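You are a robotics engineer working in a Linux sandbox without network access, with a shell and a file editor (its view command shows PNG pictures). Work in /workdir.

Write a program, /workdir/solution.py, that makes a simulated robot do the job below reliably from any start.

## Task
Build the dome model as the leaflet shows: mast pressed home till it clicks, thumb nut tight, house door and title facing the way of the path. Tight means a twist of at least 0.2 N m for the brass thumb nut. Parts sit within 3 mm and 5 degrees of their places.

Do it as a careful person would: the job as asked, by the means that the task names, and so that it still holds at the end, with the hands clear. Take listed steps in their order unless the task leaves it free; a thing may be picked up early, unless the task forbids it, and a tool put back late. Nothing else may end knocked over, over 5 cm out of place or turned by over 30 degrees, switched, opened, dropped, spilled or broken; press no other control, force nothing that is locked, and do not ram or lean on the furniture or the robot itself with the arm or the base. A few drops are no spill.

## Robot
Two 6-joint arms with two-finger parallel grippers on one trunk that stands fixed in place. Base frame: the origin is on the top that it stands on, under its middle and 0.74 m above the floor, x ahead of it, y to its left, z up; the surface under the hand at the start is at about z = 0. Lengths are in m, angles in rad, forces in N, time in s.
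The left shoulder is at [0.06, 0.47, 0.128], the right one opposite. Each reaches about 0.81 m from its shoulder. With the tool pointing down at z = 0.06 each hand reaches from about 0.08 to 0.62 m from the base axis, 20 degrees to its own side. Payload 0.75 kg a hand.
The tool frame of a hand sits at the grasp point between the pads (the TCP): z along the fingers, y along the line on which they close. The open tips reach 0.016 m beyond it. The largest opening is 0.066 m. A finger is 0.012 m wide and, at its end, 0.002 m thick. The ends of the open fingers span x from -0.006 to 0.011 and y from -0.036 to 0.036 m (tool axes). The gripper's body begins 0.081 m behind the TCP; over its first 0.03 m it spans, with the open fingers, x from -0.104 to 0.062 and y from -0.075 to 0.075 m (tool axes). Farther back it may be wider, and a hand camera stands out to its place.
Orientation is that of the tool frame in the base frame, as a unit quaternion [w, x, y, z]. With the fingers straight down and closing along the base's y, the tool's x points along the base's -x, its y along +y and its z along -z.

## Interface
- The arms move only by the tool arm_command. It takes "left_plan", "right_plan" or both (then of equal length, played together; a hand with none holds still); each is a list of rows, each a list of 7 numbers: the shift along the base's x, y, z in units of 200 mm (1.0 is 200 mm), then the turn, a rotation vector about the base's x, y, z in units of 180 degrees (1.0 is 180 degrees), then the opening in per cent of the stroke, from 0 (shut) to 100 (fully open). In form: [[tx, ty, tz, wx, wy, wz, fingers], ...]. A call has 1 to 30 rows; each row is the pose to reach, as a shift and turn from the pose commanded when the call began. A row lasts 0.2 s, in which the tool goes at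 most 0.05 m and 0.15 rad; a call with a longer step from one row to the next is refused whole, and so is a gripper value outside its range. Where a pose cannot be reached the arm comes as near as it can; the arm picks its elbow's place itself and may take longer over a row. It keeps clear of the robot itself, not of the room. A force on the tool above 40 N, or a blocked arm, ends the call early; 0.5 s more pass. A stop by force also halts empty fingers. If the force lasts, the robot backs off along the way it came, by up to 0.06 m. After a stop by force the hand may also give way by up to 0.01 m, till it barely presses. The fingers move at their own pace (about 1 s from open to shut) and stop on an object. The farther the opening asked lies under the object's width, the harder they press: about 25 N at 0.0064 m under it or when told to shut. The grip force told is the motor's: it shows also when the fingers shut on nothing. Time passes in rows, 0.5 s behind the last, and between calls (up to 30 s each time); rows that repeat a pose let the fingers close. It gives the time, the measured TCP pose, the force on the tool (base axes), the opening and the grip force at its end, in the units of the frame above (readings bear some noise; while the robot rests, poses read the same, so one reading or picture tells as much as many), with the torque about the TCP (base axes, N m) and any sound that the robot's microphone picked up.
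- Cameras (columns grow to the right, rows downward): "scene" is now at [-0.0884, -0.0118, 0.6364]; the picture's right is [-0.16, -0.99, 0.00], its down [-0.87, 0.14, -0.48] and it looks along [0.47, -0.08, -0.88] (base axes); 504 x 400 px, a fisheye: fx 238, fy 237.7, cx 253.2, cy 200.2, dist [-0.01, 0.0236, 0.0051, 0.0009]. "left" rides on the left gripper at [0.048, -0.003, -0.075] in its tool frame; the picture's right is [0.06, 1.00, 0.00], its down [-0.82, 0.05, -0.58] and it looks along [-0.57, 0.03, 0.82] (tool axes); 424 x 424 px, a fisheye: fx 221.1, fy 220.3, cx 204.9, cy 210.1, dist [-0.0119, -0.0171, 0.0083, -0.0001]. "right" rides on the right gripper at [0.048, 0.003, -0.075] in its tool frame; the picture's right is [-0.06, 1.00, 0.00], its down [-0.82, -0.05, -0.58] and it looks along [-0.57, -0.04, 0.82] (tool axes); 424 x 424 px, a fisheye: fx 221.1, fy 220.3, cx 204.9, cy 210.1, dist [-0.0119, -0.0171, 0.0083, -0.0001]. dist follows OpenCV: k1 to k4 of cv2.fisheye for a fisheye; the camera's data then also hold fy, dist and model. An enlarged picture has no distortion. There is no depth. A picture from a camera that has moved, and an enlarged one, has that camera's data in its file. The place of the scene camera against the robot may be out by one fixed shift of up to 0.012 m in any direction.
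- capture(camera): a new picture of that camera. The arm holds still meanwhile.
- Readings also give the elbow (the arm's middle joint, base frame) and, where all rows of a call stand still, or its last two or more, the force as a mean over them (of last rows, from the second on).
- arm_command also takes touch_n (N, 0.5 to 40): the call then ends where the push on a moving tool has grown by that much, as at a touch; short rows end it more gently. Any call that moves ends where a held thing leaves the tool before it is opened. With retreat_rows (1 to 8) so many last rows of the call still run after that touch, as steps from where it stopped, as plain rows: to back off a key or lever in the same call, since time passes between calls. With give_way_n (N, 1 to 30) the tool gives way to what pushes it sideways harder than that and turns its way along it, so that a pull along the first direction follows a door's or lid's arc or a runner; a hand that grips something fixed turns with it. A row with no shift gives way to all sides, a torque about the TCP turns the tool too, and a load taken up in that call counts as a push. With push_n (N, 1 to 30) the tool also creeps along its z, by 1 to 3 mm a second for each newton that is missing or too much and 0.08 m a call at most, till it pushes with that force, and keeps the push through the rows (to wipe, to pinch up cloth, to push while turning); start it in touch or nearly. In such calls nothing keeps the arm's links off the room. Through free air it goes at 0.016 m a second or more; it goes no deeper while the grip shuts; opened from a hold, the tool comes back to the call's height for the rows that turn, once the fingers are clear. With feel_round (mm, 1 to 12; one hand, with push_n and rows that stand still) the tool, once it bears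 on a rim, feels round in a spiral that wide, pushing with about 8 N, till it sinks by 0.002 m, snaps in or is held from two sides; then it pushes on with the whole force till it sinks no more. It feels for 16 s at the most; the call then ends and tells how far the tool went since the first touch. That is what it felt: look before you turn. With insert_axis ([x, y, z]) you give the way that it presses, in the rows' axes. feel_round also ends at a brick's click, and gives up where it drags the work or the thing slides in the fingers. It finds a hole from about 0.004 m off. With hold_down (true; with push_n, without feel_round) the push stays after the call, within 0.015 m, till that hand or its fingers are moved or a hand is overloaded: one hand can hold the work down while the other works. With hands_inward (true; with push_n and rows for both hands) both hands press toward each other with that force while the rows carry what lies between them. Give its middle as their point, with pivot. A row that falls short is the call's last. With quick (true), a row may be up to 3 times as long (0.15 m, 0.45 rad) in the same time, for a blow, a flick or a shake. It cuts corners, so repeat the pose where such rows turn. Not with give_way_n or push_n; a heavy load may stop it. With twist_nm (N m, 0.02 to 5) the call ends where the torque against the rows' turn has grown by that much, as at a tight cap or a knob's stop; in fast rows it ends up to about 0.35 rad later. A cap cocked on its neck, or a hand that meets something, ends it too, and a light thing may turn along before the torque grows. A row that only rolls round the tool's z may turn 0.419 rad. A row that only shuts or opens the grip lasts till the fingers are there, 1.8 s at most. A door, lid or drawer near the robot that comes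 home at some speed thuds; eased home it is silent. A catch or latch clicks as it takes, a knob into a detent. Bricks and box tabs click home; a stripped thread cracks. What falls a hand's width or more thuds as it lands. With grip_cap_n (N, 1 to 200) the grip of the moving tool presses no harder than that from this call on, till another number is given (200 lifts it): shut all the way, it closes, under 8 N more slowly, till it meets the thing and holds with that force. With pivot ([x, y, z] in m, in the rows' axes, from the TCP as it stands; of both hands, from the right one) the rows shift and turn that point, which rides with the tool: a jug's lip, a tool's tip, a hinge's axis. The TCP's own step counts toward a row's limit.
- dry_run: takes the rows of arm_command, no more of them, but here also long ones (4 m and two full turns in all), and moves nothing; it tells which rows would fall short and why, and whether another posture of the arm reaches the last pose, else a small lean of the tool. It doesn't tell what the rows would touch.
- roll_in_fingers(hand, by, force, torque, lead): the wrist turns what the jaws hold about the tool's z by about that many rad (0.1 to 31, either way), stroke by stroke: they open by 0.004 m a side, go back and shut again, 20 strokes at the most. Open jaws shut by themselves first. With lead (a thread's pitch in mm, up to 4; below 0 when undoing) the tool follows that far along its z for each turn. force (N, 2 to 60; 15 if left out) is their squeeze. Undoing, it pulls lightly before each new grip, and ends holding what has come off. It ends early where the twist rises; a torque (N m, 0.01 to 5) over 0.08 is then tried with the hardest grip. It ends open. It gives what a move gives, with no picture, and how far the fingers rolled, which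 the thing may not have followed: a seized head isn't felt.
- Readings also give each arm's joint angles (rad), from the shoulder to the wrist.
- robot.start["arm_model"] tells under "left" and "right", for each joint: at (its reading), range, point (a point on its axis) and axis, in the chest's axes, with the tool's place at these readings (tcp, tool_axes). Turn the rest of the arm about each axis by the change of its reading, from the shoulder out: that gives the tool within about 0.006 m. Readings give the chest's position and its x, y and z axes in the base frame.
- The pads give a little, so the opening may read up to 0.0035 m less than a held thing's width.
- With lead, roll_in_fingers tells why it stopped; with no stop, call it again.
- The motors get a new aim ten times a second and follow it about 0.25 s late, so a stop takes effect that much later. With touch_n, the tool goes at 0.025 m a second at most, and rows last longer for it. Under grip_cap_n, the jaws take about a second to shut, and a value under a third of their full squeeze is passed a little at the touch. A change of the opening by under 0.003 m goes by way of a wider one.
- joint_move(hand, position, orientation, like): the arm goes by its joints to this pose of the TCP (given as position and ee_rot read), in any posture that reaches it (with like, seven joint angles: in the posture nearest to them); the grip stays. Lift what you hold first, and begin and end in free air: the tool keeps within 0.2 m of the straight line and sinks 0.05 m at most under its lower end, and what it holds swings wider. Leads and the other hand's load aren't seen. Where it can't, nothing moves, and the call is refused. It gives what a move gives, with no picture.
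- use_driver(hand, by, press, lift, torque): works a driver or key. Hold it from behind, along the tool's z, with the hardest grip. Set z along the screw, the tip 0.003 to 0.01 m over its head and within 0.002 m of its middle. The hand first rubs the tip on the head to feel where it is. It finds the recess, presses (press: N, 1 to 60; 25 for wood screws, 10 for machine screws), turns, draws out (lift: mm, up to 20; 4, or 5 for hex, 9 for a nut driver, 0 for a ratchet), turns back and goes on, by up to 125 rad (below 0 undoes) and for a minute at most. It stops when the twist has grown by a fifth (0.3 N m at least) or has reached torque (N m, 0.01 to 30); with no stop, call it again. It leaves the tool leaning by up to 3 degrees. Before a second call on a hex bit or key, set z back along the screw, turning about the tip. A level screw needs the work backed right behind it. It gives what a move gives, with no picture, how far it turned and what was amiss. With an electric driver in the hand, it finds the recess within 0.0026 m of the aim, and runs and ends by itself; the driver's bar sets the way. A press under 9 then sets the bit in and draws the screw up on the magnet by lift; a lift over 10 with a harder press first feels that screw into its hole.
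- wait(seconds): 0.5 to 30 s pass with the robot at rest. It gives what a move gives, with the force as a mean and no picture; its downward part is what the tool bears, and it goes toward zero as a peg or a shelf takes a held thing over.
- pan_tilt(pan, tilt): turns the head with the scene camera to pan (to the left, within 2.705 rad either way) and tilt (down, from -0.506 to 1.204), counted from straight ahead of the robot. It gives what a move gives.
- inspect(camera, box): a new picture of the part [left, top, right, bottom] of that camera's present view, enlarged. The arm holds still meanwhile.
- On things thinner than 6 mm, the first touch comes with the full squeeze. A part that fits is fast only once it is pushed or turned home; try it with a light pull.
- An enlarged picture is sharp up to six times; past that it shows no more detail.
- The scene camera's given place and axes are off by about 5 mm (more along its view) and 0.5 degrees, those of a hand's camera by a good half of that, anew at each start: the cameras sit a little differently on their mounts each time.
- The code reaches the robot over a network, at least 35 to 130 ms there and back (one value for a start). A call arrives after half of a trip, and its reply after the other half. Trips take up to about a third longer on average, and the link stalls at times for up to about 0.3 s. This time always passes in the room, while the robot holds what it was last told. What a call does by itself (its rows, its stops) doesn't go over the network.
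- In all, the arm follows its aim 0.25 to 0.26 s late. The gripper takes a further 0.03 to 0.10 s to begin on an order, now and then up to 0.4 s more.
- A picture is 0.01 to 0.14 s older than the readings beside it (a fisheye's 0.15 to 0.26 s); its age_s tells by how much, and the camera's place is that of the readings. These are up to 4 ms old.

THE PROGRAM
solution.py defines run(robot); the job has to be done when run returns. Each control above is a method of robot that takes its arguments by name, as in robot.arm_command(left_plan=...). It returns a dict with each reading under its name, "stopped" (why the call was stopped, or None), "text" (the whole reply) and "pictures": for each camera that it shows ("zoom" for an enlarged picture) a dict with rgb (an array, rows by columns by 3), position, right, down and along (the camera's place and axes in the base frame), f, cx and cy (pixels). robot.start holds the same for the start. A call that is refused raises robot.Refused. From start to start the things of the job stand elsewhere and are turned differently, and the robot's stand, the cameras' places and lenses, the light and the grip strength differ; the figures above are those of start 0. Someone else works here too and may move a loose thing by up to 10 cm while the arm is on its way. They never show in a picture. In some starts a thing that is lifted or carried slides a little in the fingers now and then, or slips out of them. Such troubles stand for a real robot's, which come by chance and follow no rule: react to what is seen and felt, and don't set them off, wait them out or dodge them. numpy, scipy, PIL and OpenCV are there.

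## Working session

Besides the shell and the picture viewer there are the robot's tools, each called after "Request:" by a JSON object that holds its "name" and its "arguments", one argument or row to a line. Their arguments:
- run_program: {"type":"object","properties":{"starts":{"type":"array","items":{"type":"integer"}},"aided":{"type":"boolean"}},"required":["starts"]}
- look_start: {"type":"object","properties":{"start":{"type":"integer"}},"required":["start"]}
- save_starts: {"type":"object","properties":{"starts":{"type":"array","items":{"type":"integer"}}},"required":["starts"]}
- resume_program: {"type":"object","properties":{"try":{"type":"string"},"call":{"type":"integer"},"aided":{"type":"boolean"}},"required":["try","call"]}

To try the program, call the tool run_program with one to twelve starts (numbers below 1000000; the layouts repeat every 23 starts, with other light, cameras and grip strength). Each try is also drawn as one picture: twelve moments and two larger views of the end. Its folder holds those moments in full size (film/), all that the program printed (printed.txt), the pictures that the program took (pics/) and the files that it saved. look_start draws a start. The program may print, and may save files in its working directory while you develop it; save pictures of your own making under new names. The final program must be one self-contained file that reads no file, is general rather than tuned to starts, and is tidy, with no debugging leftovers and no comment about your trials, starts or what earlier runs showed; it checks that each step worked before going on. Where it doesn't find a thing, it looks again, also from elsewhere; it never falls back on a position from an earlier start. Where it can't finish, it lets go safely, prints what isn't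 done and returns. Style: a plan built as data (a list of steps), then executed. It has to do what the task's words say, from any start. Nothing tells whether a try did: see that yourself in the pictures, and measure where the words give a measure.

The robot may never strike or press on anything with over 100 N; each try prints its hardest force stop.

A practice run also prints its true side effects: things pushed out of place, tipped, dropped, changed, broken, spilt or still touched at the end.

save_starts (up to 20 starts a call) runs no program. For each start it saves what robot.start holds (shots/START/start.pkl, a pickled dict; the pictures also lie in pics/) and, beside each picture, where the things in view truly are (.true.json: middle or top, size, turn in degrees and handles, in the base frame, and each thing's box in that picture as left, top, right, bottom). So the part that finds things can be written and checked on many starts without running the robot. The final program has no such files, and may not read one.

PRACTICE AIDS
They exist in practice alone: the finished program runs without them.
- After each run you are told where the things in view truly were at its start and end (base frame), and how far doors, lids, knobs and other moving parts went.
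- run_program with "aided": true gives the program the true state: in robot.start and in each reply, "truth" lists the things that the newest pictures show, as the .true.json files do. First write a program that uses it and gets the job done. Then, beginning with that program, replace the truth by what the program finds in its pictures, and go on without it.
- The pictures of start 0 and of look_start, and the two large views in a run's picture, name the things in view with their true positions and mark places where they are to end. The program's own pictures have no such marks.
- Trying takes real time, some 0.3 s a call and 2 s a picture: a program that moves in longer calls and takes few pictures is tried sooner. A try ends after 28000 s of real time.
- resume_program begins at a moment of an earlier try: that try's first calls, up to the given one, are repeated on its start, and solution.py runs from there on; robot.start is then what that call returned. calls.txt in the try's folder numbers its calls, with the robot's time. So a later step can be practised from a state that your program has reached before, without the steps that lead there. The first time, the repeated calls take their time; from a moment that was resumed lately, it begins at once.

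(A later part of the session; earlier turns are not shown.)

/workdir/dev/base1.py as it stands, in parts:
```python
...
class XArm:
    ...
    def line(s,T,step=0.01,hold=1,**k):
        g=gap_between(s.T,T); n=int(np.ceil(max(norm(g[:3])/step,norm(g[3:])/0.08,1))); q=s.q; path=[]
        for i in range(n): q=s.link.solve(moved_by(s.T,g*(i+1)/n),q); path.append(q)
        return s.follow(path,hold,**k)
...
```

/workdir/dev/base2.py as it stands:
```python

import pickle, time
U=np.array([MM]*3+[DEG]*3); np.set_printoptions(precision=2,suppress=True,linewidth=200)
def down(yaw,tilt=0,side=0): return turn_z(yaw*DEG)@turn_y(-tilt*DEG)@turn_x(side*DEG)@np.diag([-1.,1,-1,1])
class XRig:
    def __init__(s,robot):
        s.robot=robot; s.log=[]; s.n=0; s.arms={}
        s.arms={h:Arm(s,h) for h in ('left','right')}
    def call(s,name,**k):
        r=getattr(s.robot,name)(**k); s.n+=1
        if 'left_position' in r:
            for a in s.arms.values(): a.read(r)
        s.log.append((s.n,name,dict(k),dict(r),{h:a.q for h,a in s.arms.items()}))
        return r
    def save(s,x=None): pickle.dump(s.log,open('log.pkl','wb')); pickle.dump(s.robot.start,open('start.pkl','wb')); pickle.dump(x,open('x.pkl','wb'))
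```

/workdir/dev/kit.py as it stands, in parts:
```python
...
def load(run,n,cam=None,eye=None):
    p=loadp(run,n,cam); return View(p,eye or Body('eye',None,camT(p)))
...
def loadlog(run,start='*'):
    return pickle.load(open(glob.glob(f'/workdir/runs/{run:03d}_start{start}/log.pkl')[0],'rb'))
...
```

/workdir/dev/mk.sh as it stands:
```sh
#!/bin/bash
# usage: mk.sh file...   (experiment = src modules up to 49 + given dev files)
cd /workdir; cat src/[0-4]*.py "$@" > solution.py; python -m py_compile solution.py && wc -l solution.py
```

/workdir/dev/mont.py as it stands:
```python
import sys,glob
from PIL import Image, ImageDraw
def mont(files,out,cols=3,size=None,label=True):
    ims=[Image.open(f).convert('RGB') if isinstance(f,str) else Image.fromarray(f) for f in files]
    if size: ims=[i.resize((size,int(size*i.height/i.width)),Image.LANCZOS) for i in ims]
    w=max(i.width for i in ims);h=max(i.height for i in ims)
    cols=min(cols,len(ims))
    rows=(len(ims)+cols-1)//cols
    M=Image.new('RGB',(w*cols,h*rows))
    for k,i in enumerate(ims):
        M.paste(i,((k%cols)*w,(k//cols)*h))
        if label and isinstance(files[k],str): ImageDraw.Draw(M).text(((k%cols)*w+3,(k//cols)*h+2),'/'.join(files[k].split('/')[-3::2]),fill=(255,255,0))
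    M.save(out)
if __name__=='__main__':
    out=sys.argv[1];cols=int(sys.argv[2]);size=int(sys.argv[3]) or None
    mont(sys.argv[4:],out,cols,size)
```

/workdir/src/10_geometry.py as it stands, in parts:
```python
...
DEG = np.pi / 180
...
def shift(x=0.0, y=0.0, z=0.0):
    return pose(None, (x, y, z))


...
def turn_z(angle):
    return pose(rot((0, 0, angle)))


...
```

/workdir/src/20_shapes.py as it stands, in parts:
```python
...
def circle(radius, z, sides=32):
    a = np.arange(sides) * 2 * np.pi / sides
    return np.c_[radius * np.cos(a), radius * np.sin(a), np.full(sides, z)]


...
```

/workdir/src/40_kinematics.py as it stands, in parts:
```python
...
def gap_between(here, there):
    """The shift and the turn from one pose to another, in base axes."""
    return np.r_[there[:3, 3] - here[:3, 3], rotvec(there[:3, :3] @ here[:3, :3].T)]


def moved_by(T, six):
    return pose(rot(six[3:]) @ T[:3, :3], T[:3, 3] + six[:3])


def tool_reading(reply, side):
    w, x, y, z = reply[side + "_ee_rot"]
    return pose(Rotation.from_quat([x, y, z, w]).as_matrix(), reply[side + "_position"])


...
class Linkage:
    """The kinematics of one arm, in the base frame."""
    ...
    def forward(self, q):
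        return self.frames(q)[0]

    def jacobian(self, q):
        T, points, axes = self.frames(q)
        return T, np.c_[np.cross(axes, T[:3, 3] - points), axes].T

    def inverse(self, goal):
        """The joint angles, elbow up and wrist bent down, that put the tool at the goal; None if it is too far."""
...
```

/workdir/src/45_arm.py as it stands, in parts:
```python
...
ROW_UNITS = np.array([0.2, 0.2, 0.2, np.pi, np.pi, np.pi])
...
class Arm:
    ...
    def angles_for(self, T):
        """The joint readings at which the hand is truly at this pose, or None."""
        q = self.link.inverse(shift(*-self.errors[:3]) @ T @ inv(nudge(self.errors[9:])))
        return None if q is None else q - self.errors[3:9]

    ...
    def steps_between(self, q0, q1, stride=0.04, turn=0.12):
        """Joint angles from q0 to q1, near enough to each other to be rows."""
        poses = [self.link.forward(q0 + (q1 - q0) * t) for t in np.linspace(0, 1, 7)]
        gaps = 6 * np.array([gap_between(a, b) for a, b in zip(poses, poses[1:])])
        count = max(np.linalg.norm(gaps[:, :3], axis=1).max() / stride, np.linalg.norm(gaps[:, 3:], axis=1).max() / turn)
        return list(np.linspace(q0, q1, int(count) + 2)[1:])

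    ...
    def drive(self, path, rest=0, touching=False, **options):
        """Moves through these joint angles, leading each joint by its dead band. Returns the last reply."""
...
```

```bash
cd /workdir/dev && cat > an8.py <<'E'
from kit import *
def traj(run,start):
    L=loadlog(run,start); st=pickle.load(open(glob.glob(f'/workdir/runs/{run:03d}_start{start}/start.pkl')[0],'rb'))
    h='right' if 'right_plan' in L[3][2] else 'left'; lk=Linkage(st['arm_model'][h],np.array(st['chest position'])); cmd=tool_reading(st,h); out=[]
    for n,name,k,r,qs in L:
        if h+'_plan' in k: cmd=moved_by(cmd,np.array(k[h+'_plan'][-1][:6])*ROW_UNITS)
        out.append((n,name,lk.inverse(cmd),qs[h],r['time'],np.array(r[h+'_wrist_force']),np.array(r[h+'_moment']),lk))
    return out
if __name__=='__main__':
  o=traj(int(sys.argv[1]),sys.argv[2]); fm=lambda a:' '.join(f'{x:6.1f}' for x in a)
  for a,b in list(zip(o,o[1:]))[int(sys.argv[3]):int(sys.argv[4])]:
    J=b[7].jacobian(b[3])[1]
    print(f'{b[0]:3d}',b[1][:4],'dcmd',fm((b[2]-a[2])*1e3),'| dq',fm((b[3]-a[3])*1e3),'| lag',fm((b[2]-b[3])*1e3),'| tau',' '.join(f'{x:5.2f}' for x in J.T@np.r_[b[5],b[6]]))
E
python an8.py 12 0 0 46
```

```text
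  2 arm_ dcmd   58.8 -200.2  566.5  -49.9 -562.1 -812.5 | dq   45.0 -186.5  564.5  -29.6 -553.8 -820.0 | lag   13.8  -15.8    6.0  -20.5  -11.0    7.8 | tau  0.13 -0.51 -2.39  0.07 -1.91  0.06
  3 arm_ dcmd    9.0   -3.1  -14.9   -7.7   -3.8   11.9 | dq    9.3   -3.4   -4.0   -5.3   -2.8    4.0 | lag   13.5  -15.4   -5.0  -22.9  -12.0   15.7 | tau -0.43  0.55 -0.62 -0.16 -0.83 -0.06
  4 arm_ dcmd   -6.9   -0.0   -0.3   -2.2   -1.1    7.9 | dq   -0.3   -0.9   -0.3   -2.1   -2.9    5.0 | lag    6.9  -14.5   -5.0  -23.0  -10.2   18.7 | tau  0.24  1.03  0.17  0.04 -0.43 -0.06
  5 arm_ dcmd   -0.1   17.8    0.4    0.3    2.4    2.7 | dq   -0.4   -0.1   -0.4   -1.1   -2.3    3.0 | lag    7.2    3.4   -4.2  -21.6   -5.5   18.4 | tau -0.04 -0.06  0.03 -0.03  0.04 -0.05
  6 arm_ dcmd    7.0    0.9   10.8    6.1    4.0   -0.2 | dq    0.3   -0.2    0.0    0.1    9.1    4.0 | lag   13.9    4.5    6.6  -15.6  -10.7   14.2 | tau -0.15 -0.64 -0.25 -0.07  0.07 -0.05
  7 wait dcmd    0.0    0.0    0.0    0.0    0.0    0.0 | dq    1.1    1.0    0.2   -0.3    0.7    0.0 | lag   12.8    3.5    6.4  -15.3  -11.4   14.2 | tau  0.14 -0.44 -0.34  0.01 -0.08 -0.07
  8 arm_ dcmd    2.6    3.1  -15.1  -17.8   -6.9    5.4 | dq    1.0    0.0    0.1   -8.6   -8.9    1.0 | lag   14.4    6.6   -8.7  -24.5   -9.4   18.6 | tau  0.12  0.44  1.47  0.08  1.20 -0.05
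  9 arm_ dcmd    1.6    2.9   -4.3   -2.9    2.4   -0.0 | dq   -0.1   -0.2    0.1   -0.0   -0.8    0.0 | lag   16.1    9.6  -13.1  -27.3   -6.1   18.5 | tau -0.19  0.41  1.40 -0.02  1.15 -0.02
 10 arm_ dcmd    1.7    3.1   -4.3   -2.9    2.9   -0.1 | dq    5.0    0.2   -0.6  -11.0    0.3    6.0 | lag   12.8   12.4  -16.8  -19.2   -3.5   12.5 | tau -0.21  0.94  2.15 -0.04  1.50 -0.09
 11 arm_ dcmd   -7.0    2.6   -3.5    8.2    2.4   -7.0 | dq   -0.3    3.4   -4.5    5.9    2.3    0.0 | lag    6.1   11.7  -15.8  -16.8   -3.4    5.5 | tau -0.34  1.04  2.30 -0.13  1.55 -0.03
 12 arm_ dcmd   -4.4  -17.8   -3.1    0.5    3.5  -13.3 | dq    0.5   -0.0  -12.0    0.2   12.0  -11.0 | lag    1.2   -6.1   -6.8  -16.6  -11.9    3.2 | tau  0.16  1.16  1.59  0.07  0.85  0.05
 13 arm_ dcmd   -4.9   -0.4   11.2    0.3   -8.1   -2.1 | dq   -4.4   -0.4   -0.0    1.2   -8.8   -5.0 | lag    0.7   -6.1    4.4  -17.5  -11.2    6.1 | tau  0.58 -0.95 -2.19  0.14 -1.50  0.03
 14 arm_ dcmd   -0.5    0.2    9.3   -6.0    2.6    7.0 | dq   -0.8   -0.1   14.4   -1.3   -4.6    0.0 | lag    1.0   -5.9   -0.7  -22.2   -3.9   13.1 | tau  0.58 -0.60 -2.01  0.18 -1.58 -0.02
 15 arm_ dcmd    7.0    0.1  -11.0    6.0    5.5    2.6 | dq    0.2    0.3   -4.1    5.1   10.8    2.0 | lag    7.7   -6.1   -7.7  -21.3   -9.2   13.7 | tau -0.28  1.08  1.77 -0.05  1.05  0.07
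 16 arm_ dcmd  -10.7   24.4  -11.2    9.0    7.5    5.2 | dq   -3.6    2.0   -0.8    3.1   -0.8    3.0 | lag    0.6   16.3  -18.1  -15.5   -0.9   15.8 | tau  0.26  0.27  1.49  0.04  1.32 -0.07
 17 arm_ dcmd   -0.1    4.3  -10.0    1.0    5.5    2.2 | dq   -0.8   11.9  -16.1    2.1   12.9    0.0 | lag    1.2    8.6  -12.0  -16.6   -8.3   18.1 | tau -0.23  1.01  2.54 -0.09  1.81 -0.03
 18 arm_ dcmd    7.0  -18.1   11.4   -6.1   -7.7    2.4 | dq   -0.1    0.2   -0.1   -0.0   -9.3    5.0 | lag    8.3   -9.7   -0.4  -22.6   -6.8   15.5 | tau -0.02 -0.62 -2.27 -0.11 -1.78 -0.05
 19 arm_ dcmd    0.7   -8.1    6.7   -0.9    2.2   -7.1 | dq    0.0   -0.9    2.4   -0.0   -0.1    0.0 | lag    8.9  -17.0    3.9  -23.6   -4.5    8.4 | tau  0.19 -0.65 -2.31  0.03 -1.87  0.00
 20 wait dcmd    0.0    0.0    0.0    0.0    0.0    0.0 | dq   -0.0   -2.8    3.6   -0.0   -1.0    0.0 | lag    9.0  -14.2    0.3  -23.6   -3.4    8.4 | tau  0.53 -0.43 -2.27  0.18 -1.91 -0.02
 21 arm_ dcmd  -12.3   -1.4  -16.4   -1.0   -4.5  -14.2 | dq   -5.6   -0.5   -6.1   -1.8    3.1  -15.0 | lag    2.3  -15.1  -10.0  -22.7  -11.0    9.2 | tau  0.63  0.91  0.88  0.26  0.36  0.05
 22 arm_ dcmd    7.0   -1.1   11.0    5.9   -4.5    7.2 | dq   -0.6   -1.1   -0.7   -0.2   -5.6    0.0 | lag    9.9  -15.1    1.6  -16.6  -10.0   16.4 | tau -0.37  0.37 -0.63 -0.18 -0.84 -0.04
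 23 arm_ dcmd    0.9    0.1    1.3    1.0    2.5    0.8 | dq   -0.5   -0.6    0.8    1.8   -0.9    2.0 | lag   11.3  -14.4    2.2  -17.5   -6.5   15.2 | tau -0.48 -0.88 -2.48 -0.29 -1.81 -0.06
 24 arm_ dcmd    1.3   17.4    1.4   -5.7    1.4   -7.2 | dq    0.5   -1.3    4.9   -1.8   -2.5    0.0 | lag   12.1    4.3   -1.4  -21.4   -2.7    8.0 | tau  0.19 -1.14 -1.71  0.09 -0.98  0.05
 25 arm_ dcmd   13.9  -38.4   39.7  -18.3   -6.6   23.9 | dq   10.9  -14.1   26.2  -15.0    2.2   10.0 | lag   15.1  -20.1   12.1  -24.6  -11.5   21.9 | tau  0.33 -0.18 -2.30  0.07 -2.05 -0.05
 26 arm_ dcmd    2.9   -6.7    9.7   -2.1   -7.1    6.9 | dq    3.4  -10.1   15.2   -3.9   -7.7    9.0 | lag   14.7  -16.7    6.7  -22.8  -10.9   19.8 | tau  0.60 -0.40 -2.28  0.16 -1.86 -0.05
 27 arm_ dcmd   -7.1   17.6  -10.3    6.2    1.9   -7.1 | dq    0.5   -2.3    0.6    4.2    3.7    1.0 | lag    7.0    3.1   -4.3  -20.8  -12.7   11.7 | tau -0.00  0.52  1.88  0.05  1.40  0.03
 28 arm_ dcmd   -1.1    5.4   -5.5   -6.0   -3.5   -3.3 | dq   -0.0    0.3   -2.3   -6.0  -10.4   -1.0 | lag    6.0    8.2   -7.5  -20.8   -5.8    9.4 | tau  0.24 -0.26 -0.26  0.15 -0.06  0.05
 29 arm_ dcmd   -8.8    6.3   -4.5   16.8  -12.7  -19.9 | dq   -5.4    4.0   -1.3   17.9   -9.9  -16.0 | lag    2.6   10.5  -10.7  -21.8   -8.6    5.5 | tau  0.22 -0.16  0.73  0.05  0.82  0.02
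 30 arm_ dcmd   -3.3    2.7   -3.6   -5.9    2.2   -4.3 | dq   -5.4    5.1   -3.5   -5.2    3.1   -7.0 | lag    4.6    8.2  -10.8  -22.6   -9.5    8.2 | tau  0.07  0.51  1.45  0.14  1.10  0.06
 31 arm_ dcmd    7.1  -17.8   -0.5    5.8   -2.7    7.1 | dq    0.1   -0.9    1.0   -2.0   -7.4    2.0 | lag   11.6   -8.8  -12.4  -14.8   -4.7   13.4 | tau -0.01  0.54 -1.02 -0.11 -1.18 -0.08
 32 arm_ dcmd    1.9   -1.4   -1.4    3.8    4.7    0.8 | dq    0.4   -0.9   -8.2    7.2   12.2    2.0 | lag   13.1   -9.2   -5.6  -18.2  -12.2   12.2 | tau -0.15  1.01  0.85 -0.08  0.24 -0.07
 33 wait dcmd    0.0    0.0    0.0    0.0    0.0    0.0 | dq    0.7   -0.8   -0.4   -0.5    0.0    0.0 | lag   12.4   -8.4   -5.2  -17.7  -12.3   12.2 | tau  0.32  0.52  0.07  0.08 -0.17 -0.07
 34 arm_ dcmd    2.2   24.0  -10.6   -3.0    8.7    2.0 | dq    0.1    2.7   -1.3    2.1   -0.7    0.0 | lag   14.6   12.9  -14.4  -22.8   -2.9   14.1 | tau -0.17  0.73  2.15 -0.05  1.58 -0.02
 35 arm_ dcmd    2.2    3.4   -2.4   -2.6    6.9    0.9 | dq    2.4    4.5   -3.9   -1.5   11.4    1.0 | lag   14.4   11.8  -13.0  -24.0   -7.4   14.1 | tau -0.51  0.86  2.46 -0.12  1.81 -0.00
 36 arm_ dcmd   -0.1  -18.0   11.2   -1.4   -4.8    0.3 | dq    0.0    0.1   -0.5    0.0    2.4    0.0 | lag   14.3   -6.3   -1.3  -25.4  -14.6   14.3 | tau -0.46  0.35  0.25 -0.16  0.10 -0.05
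 37 arm_ dcmd   -6.8   -1.3    2.2   -1.4   -7.1    0.3 | dq    0.2    0.0    0.5   -4.0  -13.4    0.0 | lag    7.4   -7.7    0.3  -22.8   -8.4   14.6 | tau -0.09 -0.53 -1.56 -0.04 -1.14  0.00
 38 arm_ dcmd    9.4   18.5   -0.5   13.3    9.5    2.2 | dq    3.1    0.1    0.1    6.7    4.0    0.0 | lag   13.6   10.7   -0.3  -16.2   -2.9   16.8 | tau -0.47 -0.82 -0.34 -0.21  0.04  0.00
 39 arm_ dcmd   -7.0    0.4   -0.2    3.0    5.2    2.4 | dq    0.4    0.3    0.9    7.2    5.7    4.0 | lag    6.3   10.9   -1.4  -20.3   -3.4   15.2 | tau  0.28 -1.14 -0.98  0.01 -0.33 -0.08
 40 arm_ dcmd   -1.0    0.1  -10.6   -6.1   -2.6   -7.0 | dq   -0.4    4.0   -2.7   -1.2    4.9    0.0 | lag    5.6    7.0   -9.3  -25.2  -11.0    8.2 | tau -0.27  0.80  2.35  0.01  1.74  0.04
 41 arm_ dcmd   -0.5  -18.0   11.2   -3.1   -5.7   -1.4 | dq    0.1    0.7   -0.7   -6.0   -6.0    0.0 | lag    5.0  -11.7    2.6  -22.3  -10.7    6.8 | tau -0.19  0.39 -0.73 -0.01 -0.93  0.07
 42 arm_ dcmd   -0.7   -6.0   18.0    5.9  -14.3   -0.6 | dq   -0.3   -0.5   10.0   -0.1   -9.9    0.0 | lag    4.6  -17.2   10.5  -16.4  -15.1    6.2 | tau  0.25 -0.65 -2.47  0.05 -1.91  0.04
 43 wait dcmd    0.0    0.0    0.0    0.0    0.0    0.0 | dq   -0.2   -0.6    0.9   -0.1    0.3    0.0 | lag    4.8  -16.6    9.6  -16.3  -15.4    6.2 | tau  0.07 -0.22 -1.80 -0.00 -1.49  0.02
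 44 arm_ dcmd   -0.2   -6.1   22.2    3.0  -18.3   -0.0 | dq   -0.4   -9.5   33.6    8.8  -26.6    0.0 | lag    4.9  -13.2   -1.7  -22.2   -7.0    6.2 | tau -0.01  0.23 -1.14  0.01 -1.16  0.08
 45 arm_ dcmd    0.0   16.8   14.9   -5.9   -8.1    0.3 | dq    0.6   -0.2   10.6   -1.8   -2.3   -2.0 | lag    4.3    3.8    2.6  -26.3  -12.8    8.5 | tau -0.39 -1.42 -1.82 -0.10 -0.85  0.09
 46 arm_ dcmd   -0.5    2.3   14.3   -4.4  -16.7    8.0 | dq   -0.5    0.5   13.7  -10.2  -19.5    2.0 | lag    4.4    5.6    3.2  -20.4  -10.0   14.5 | tau  0.27 -0.96 -1.22  0.09 -0.52 -0.03
 47 wait dcmd    0.0    0.0    0.0    0.0    0.0    0.0 | dq    0.3   -0.0    3.7   -1.9   -2.3    2.0 | lag    4.1    5.7   -0.5  -18.5   -7.7   12.5 | tau  0.01 -0.55 -0.82 -0.01 -0.38 -0.04
```

```bash
cd /workdir && cat > dev/e5.py <<'E'
def run(robot):
    g=XRig(robot); A=g.arms['right']; B=g.arms['left']
    B.drive(B.steps_between(B.q,B.angles_for(shift(0.3,0.45,0.25)@down(0))))
    A.drive(A.steps_between(A.q,A.angles_for(shift(0.26,-0.03,0.2)@down(60,10))),rest=1)
    q=A.q.copy()
    def send(q1):
        nonlocal q
        g.call('arm_command',right_plan=[[*(gap_between(A.link.forward(q),A.link.forward(q1))/ROW_UNITS).tolist(),100]]); q=q1
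    for j,s in ((0,1.5),(2,2.5),(4,1.5),(1,2.5)):
        for k in [1]*12+[-1]*20: send(q+np.eye(6)[j]*s*k*1e-3)
    for d in ([0,0,-.6],[.6,0,0]):
        for k in [1]*18+[-1]*24: send(A.link.inverse(shift(*np.array(d)*k*1e-3)@A.link.forward(q)))
    g.save()
E
dev/mk.sh dev/base2.py dev/e5.py
```

```text
768 solution.py
```

Request:
{"name": "run_program", "arguments": {
  "starts": [0],
  "aided": true
}}

```text
start 0: the program ran to its end; ended at 171 s after 214 calls; force stops 0; side effects: none; picture: runs/013_start0/film.png
truly, at the start (base frame, m): site board middle [0.285, -0.021, 0.018], turned -173.0 degrees; plywood rib middle [0.159, 0.22, 0.074], turned -92.0 degrees; plywood rib middle [0.193, 0.219, 0.074], turned -92.0 degrees; plywood rib middle [0.227, 0.218, 0.074], turned -92.0 degrees; plywood rib middle [0.261, 0.217, 0.074], turned -92.0 degrees; plywood rib middle [0.295, 0.216, 0.074], turned -92.0 degrees; plywood rib middle [0.329, 0.214, 0.074], turned -92.0 degrees; plywood rib middle [0.363, 0.213, 0.074], turned -92.0 degrees; plywood rib middle [0.397, 0.212, 0.074], turned -92.0 degrees; green model tree middle [0.232, 0.434, 0.038], turned 17.0 degrees; green model tree middle [0.061, 0.242, 0.038], turned 51.0 degrees; red model tree middle [0.486, 0.427, 0.038], turned 133.0 degrees; title plate middle [0.2, 0.335, 0.026], turned -90.0 degrees; model house middle [0.263, -0.48, 0.023], turned -171.0 degrees; crown hub middle [0.112, -0.226, 0.009], turned 94.0 degrees; clamp disc middle [0.215, -0.22, 0.004], turned -76.0 degrees
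truly, at the end (base frame, m): site board middle [0.285, -0.021, 0.018], turned -173.0 degrees; plywood rib middle [0.159, 0.22, 0.074], turned -92.0 degrees; plywood rib middle [0.193, 0.219, 0.074], turned -92.0 degrees; plywood rib middle [0.227, 0.218, 0.074], turned -92.0 degrees; plywood rib middle [0.261, 0.217, 0.074], turned -92.0 degrees; plywood rib middle [0.295, 0.216, 0.074], turned -92.0 degrees; plywood rib middle [0.329, 0.214, 0.074], turned -92.0 degrees; plywood rib middle [0.363, 0.213, 0.074], turned -92.0 degrees; plywood rib middle [0.397, 0.212, 0.074], turned -92.0 degrees; green model tree middle [0.232, 0.434, 0.038], turned 17.0 degrees; green model tree middle [0.061, 0.242, 0.038], turned 51.0 degrees; red model tree middle [0.486, 0.427, 0.038], turned 133.0 degrees; title plate middle [0.2, 0.335, 0.026], turned -90.0 degrees; model house middle [0.263, -0.48, 0.023], turned -171.0 degrees; crown hub middle [0.112, -0.226, 0.009], turned 94.0 degrees; clamp disc middle [0.215, -0.22, 0.004], turned -76.0 degrees
```

```bash
cd /workdir/dev && cat >> kit.py <<'E'
def plot(series,size=(800,260),title=''):
    im=np.full((size[1],size[0],3),255,np.uint8); A=np.concatenate([np.asarray(s,float) for s in series]); lo,hi=A.min(),A.max()+1e-9
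    cols=[(200,0,0),(0,0,220),(0,150,0),(200,120,0),(150,0,150),(0,150,150),(90,90,90)]; st=10**np.floor(np.log10((hi-lo)/2)); st*=2 if (hi-lo)/st>12 else 1
    Y=lambda y:size[1]-8-(y-lo)/(hi-lo)*(size[1]-24)
    for y in np.arange(np.ceil(lo/st),hi/st)*st: cv2.line(im,(30,int(Y(y))),(size[0],int(Y(y))),(225,225,225)); cv2.putText(im,f'{y:g}',(0,int(Y(y))+3),0,0.35,(0,0,0))
    for s,c in zip(series,cols):
        p=np.c_[30+np.arange(len(s))*(size[0]-35)/max(len(s)-1,1),Y(np.asarray(s,float))].astype(np.int32); cv2.polylines(im,[p],False,c,1,cv2.LINE_AA)
        for x in p: cv2.circle(im,tuple(map(int,x)),1,c,-1)
    cv2.putText(im,title,(34,11),0,0.45,(0,0,0)); return im
E
python - <<'E'
from an8 import *
o=traj(13,0)[1:]; C=np.array([x[2] for x in o])*1e3; Q=np.array([x[3] for x in o])*1e3
mont([plot([C[:,j]-C[0,j],Q[:,j]-Q[0,j]],(850,300),f'joint {j}') for j in range(6)],'/workdir/v/a.png',2)
E
```

```text
(no output)
```

View /workdir/v/a.png

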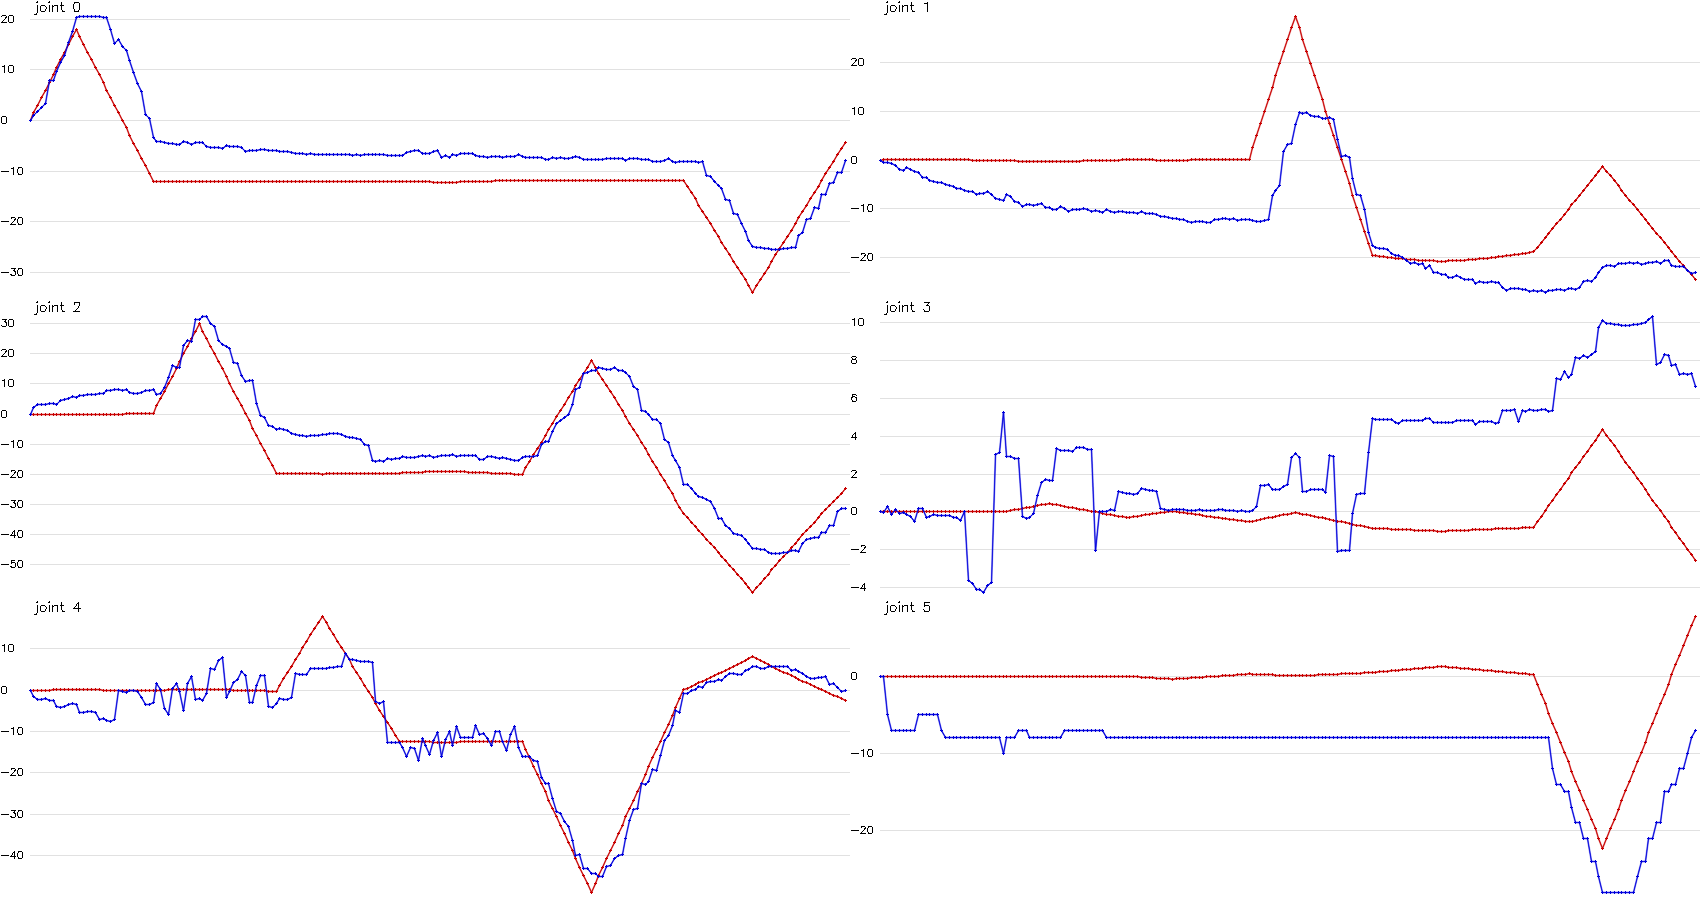

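```bash
cd /workdir/dev && python - <<'E'
from an8 import *
o=traj(13,0)[1:]; lk=o[0][7]; T0=lk.forward(o[0][2]); T1=lk.forward(o[0][3])
C=np.array([gap_between(T0,lk.forward(x[2])) for x in o])*1e3; Q=np.array([gap_between(T1,lk.forward(x[3])) for x in o])*1e3
R=turn_z(60*DEG)[:3,:3]; C=np.c_[C[:,:3]@R,C[:,3:]@R]; Q=np.c_[Q[:,:3]@R,Q[:,3:]@R]
mont([plot([C[:,j],Q[:,j]],(850,300),['radial','tangential','z','rot radial','rot tang','rot z'][j]) for j in range(6)],'/workdir/v/a.png',2)
print(np.round(np.diff(Q[128:,:3],axis=0),1).T)
E
```

```text
[[-0.1  0.   0.1 -0.   0.   0.1  0.   0.   0.1 -0.2  0.1  0.   0.1 -0.4 -0.1 -0.3 -0.1  0.1  0.  -0.1  0.  -0.4 -0.1 -0.5  0.   0.  -0.7 -0.6  0.1  0.1  0.2
   0.   0.1 -0.4 -0.  -0.4  0.2 -0.   0.3 -0.4  0.5  0.1  0.   0.1  0.2  0.1  0.1 -0.   0.1  0.4  0.6  0.1  0.2  0.1  0.5  0.2  0.1  0.2  0.3  0.3  0.1  0.1
   0.   0.1  0.   0.  -0.  -0.  -0.   0.  -0.   0.1 -0.4 -0.1 -0.1 -0.1 -0.1 -0.4 -0.1 -0.1 -0.  -0.8 -0.1 -0.1]
 [-0.   0.  -0.  -0.   0.  -0.2 -0.1  0.2 -0.   0.  -0.   0.   0.   0.1 -0.  -0.3 -0.   0.1  0.  -0.1  0.   0.2 -0.  -0.   0.   0.  -0.3  0.1  0.1 -0.   0.
  -0.1  0.1 -0.1 -0.  -0.   0.1  0.  -0.1 -0.1  0.2 -0.   0.   0.1  0.  -0.1  0.  -1.  -0.1 -0.4 -0.4 -0.3 -0.9 -0.1 -1.2 -0.1 -0.8 -0.7 -0.6 -0.4 -0.2 -0.
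  -0.1  0.1 -0.1  0.  -0.   0.1 -0.   0.   0.1  1.2  0.2  0.8  0.1  1.1 -0.   1.2  0.   1.   0.1  0.9  0.   1. ]
 [ 0.1  0.1  0.   0.  -0.6 -0.1  0.  -0.8 -0.5 -0.  -0.4 -0.  -1.1 -1.2 -0.4 -0.8 -0.1 -0.   0.  -0.   0.1 -0.1  0.1  0.   0.2  0.1  0.3  0.2  1.1  0.3  2.1
   0.2  0.3  0.9  0.3  0.1  1.7  0.3  1.5  0.3  1.1  1.6  0.2  0.2  0.8  0.1  0.2  0.   0.2  0.9  0.9  0.1  0.9  0.1 -0.1  0.1  0.1  0.1 -0.1 -0.  -0.1  0.1
   0.1  0.   0.1  0.  -0.1 -0.  -0.1 -0.  -0.1  0.  -0.9 -0.4 -0.  -0.3 -0.1 -0.  -0.  -0.7 -0.  -1.2 -0.  -0.1]]
```

View /workdir/v/a.png

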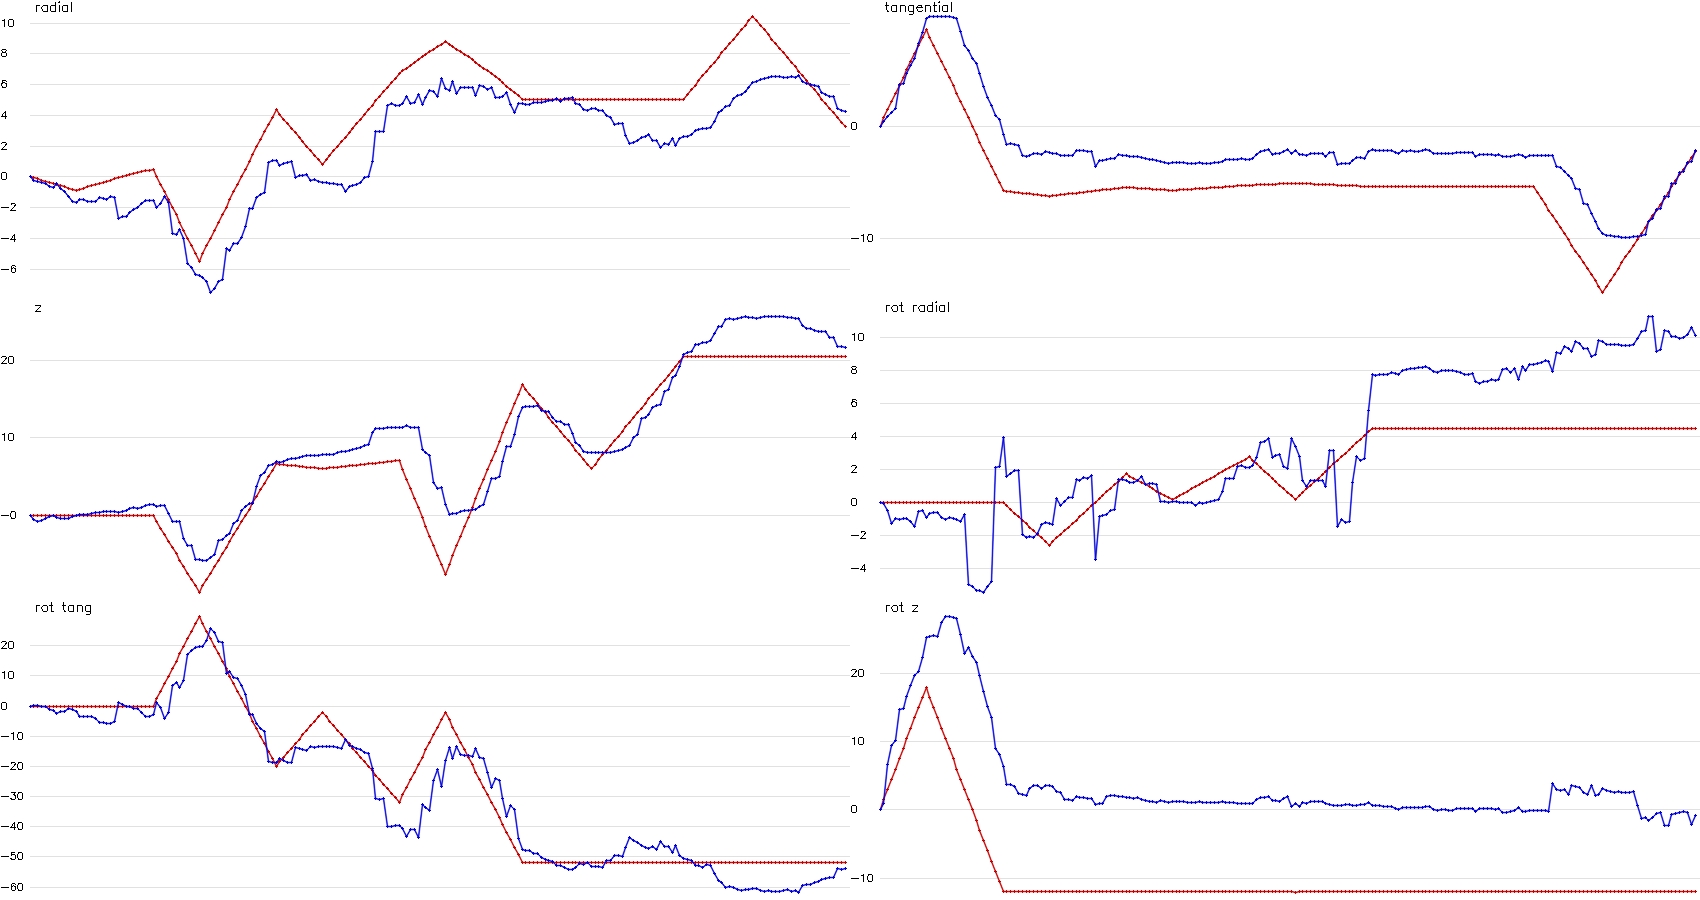

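```bash
cd /workdir && cat > dev/e5.py <<'E'
def run(robot):
    g=XRig(robot); A=g.arms['right']; B=g.arms['left']
    B.drive(B.steps_between(B.q,B.angles_for(shift(0.3,0.45,0.25)@down(0))))
    A.drive(A.steps_between(A.q,A.angles_for(shift(0.26,-0.03,0.2)@down(60,10))),rest=1)
    q=A.q.copy()
    def send(q1,D):
        nonlocal q
        T0,T1=A.link.forward(q),A.link.forward(q1)
        g.call('arm_command',right_plan=[[*(gap_between(T0,T)/ROW_UNITS).tolist(),100] for T in (T1@D,T1)]); q=q1
    for D in (turn_z(0.013),shift(0,0,-0.0016),turn_z(0.013)@shift(0,0,-0.0016)):
        for j,s,n in ((2,2.5,16),(4,-1.5,12)):
            for k in range(n): send(q+np.eye(6)[j]*s*1e-3,D)
        for k in range(22): send(q+np.eye(6)[0]*0.7e-3,D)
    g.save()
E
dev/mk.sh dev/base2.py dev/e5.py
```

```text
769 solution.py
```

Request:
{"name": "run_program", "arguments": {
  "starts": [0],
  "aided": true
}}

```text
start 0: the program ran to its end; ended at 153 s after 152 calls; force stops 0; side effects: none; picture: runs/014_start0/film.png
truly, at the start (base frame, m): site board middle [0.285, -0.021, 0.018], turned -173.0 degrees; plywood rib middle [0.159, 0.22, 0.074], turned -92.0 degrees; plywood rib middle [0.193, 0.219, 0.074], turned -92.0 degrees; plywood rib middle [0.227, 0.218, 0.074], turned -92.0 degrees; plywood rib middle [0.261, 0.217, 0.074], turned -92.0 degrees; plywood rib middle [0.295, 0.216, 0.074], turned -92.0 degrees; plywood rib middle [0.329, 0.214, 0.074], turned -92.0 degrees; plywood rib middle [0.363, 0.213, 0.074], turned -92.0 degrees; plywood rib middle [0.397, 0.212, 0.074], turned -92.0 degrees; green model tree middle [0.232, 0.434, 0.038], turned 17.0 degrees; green model tree middle [0.061, 0.242, 0.038], turned 51.0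 degrees; red model tree middle [0.486, 0.427, 0.038], turned 133.0 degrees; title plate middle [0.2, 0.335, 0.026], turned -90.0 degrees; model house middle [0.263, -0.48, 0.023], turned -171.0 degrees; crown hub middle [0.112, -0.226, 0.009], turned 94.0 degrees; clamp disc middle [0.215, -0.22, 0.004], turned -76.0 degrees
truly, at the end (base frame, m): site board middle [0.285, -0.021, 0.018], turned -173.0 degrees; plywood rib middle [0.159, 0.22, 0.074], turned -92.0 degrees; plywood rib middle [0.193, 0.219, 0.074], turned -92.0 degrees; plywood rib middle [0.227, 0.218, 0.074], turned -92.0 degrees; plywood rib middle [0.261, 0.217, 0.074], turned -92.0 degrees; plywood rib middle [0.295, 0.216, 0.074], turned -92.0 degrees; plywood rib middle [0.329, 0.214, 0.074], turned -92.0 degrees; plywood rib middle [0.363, 0.213, 0.074], turned -92.0 degrees; plywood rib middle [0.397, 0.212, 0.074], turned -92.0 degrees; green model tree middle [0.232, 0.434, 0.038], turned 17.0 degrees; green model tree middle [0.061, 0.242, 0.038], turned 51.0 degrees; red model tree middle [0.486, 0.427, 0.038], turned 133.0 degrees; title plate middle [0.2, 0.335, 0.026], turned -90.0 degrees; model house middle [0.263, -0.48, 0.023], turned -171.0 degrees; crown hub middle [0.112, -0.226, 0.009], turned 94.0 degrees; clamp disc middle [0.215, -0.22, 0.004], turned -76.0 degrees
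```

```bash
cd /workdir/dev && python - <<'E'
from an8 import *
o=traj(14,0)[1:]; C=np.array([x[2] for x in o])*1e3; Q=np.array([x[3] for x in o])*1e3
mont([plot([Q[:,j]-Q[0,j]-C[:,j]+C[0,j]]+([Q[:,j]-Q[0,j]] if j==0 else []),(850,250),f'joint {j} minus command') for j in range(6)],'/workdir/v/a.png',2)
print(np.diff(Q[:,0])[[*range(28,50),*range(78,100),*range(128,150)]].reshape(3,-1).round(1))
E
```

```text
[[ 0.1  0.2 -0.3  0.3  1.4 -0.7  1.3  1.3  0.2  1.9  0.2  0.2  0.1  0.2  0.2  0.9  1.2  1.7  0.4  0.5  1.6 -0.5]
 [ 0.   0.   0.2  0.2  0.3  0.1  0.   0.2  0.5  0.2  0.   2.3  0.   0.6  1.   0.1  1.5  0.2  1.1  0.4  1.6  1.2]
 [-0.1  0.4 -0.1 -0.   0.4 -0.1  0.4  0.1  2.6  0.7 -0.2  0.1  2.9  0.1  0.7  0.1 -0.  -0.2  0.1  0.3  2.1  0.2]]
```

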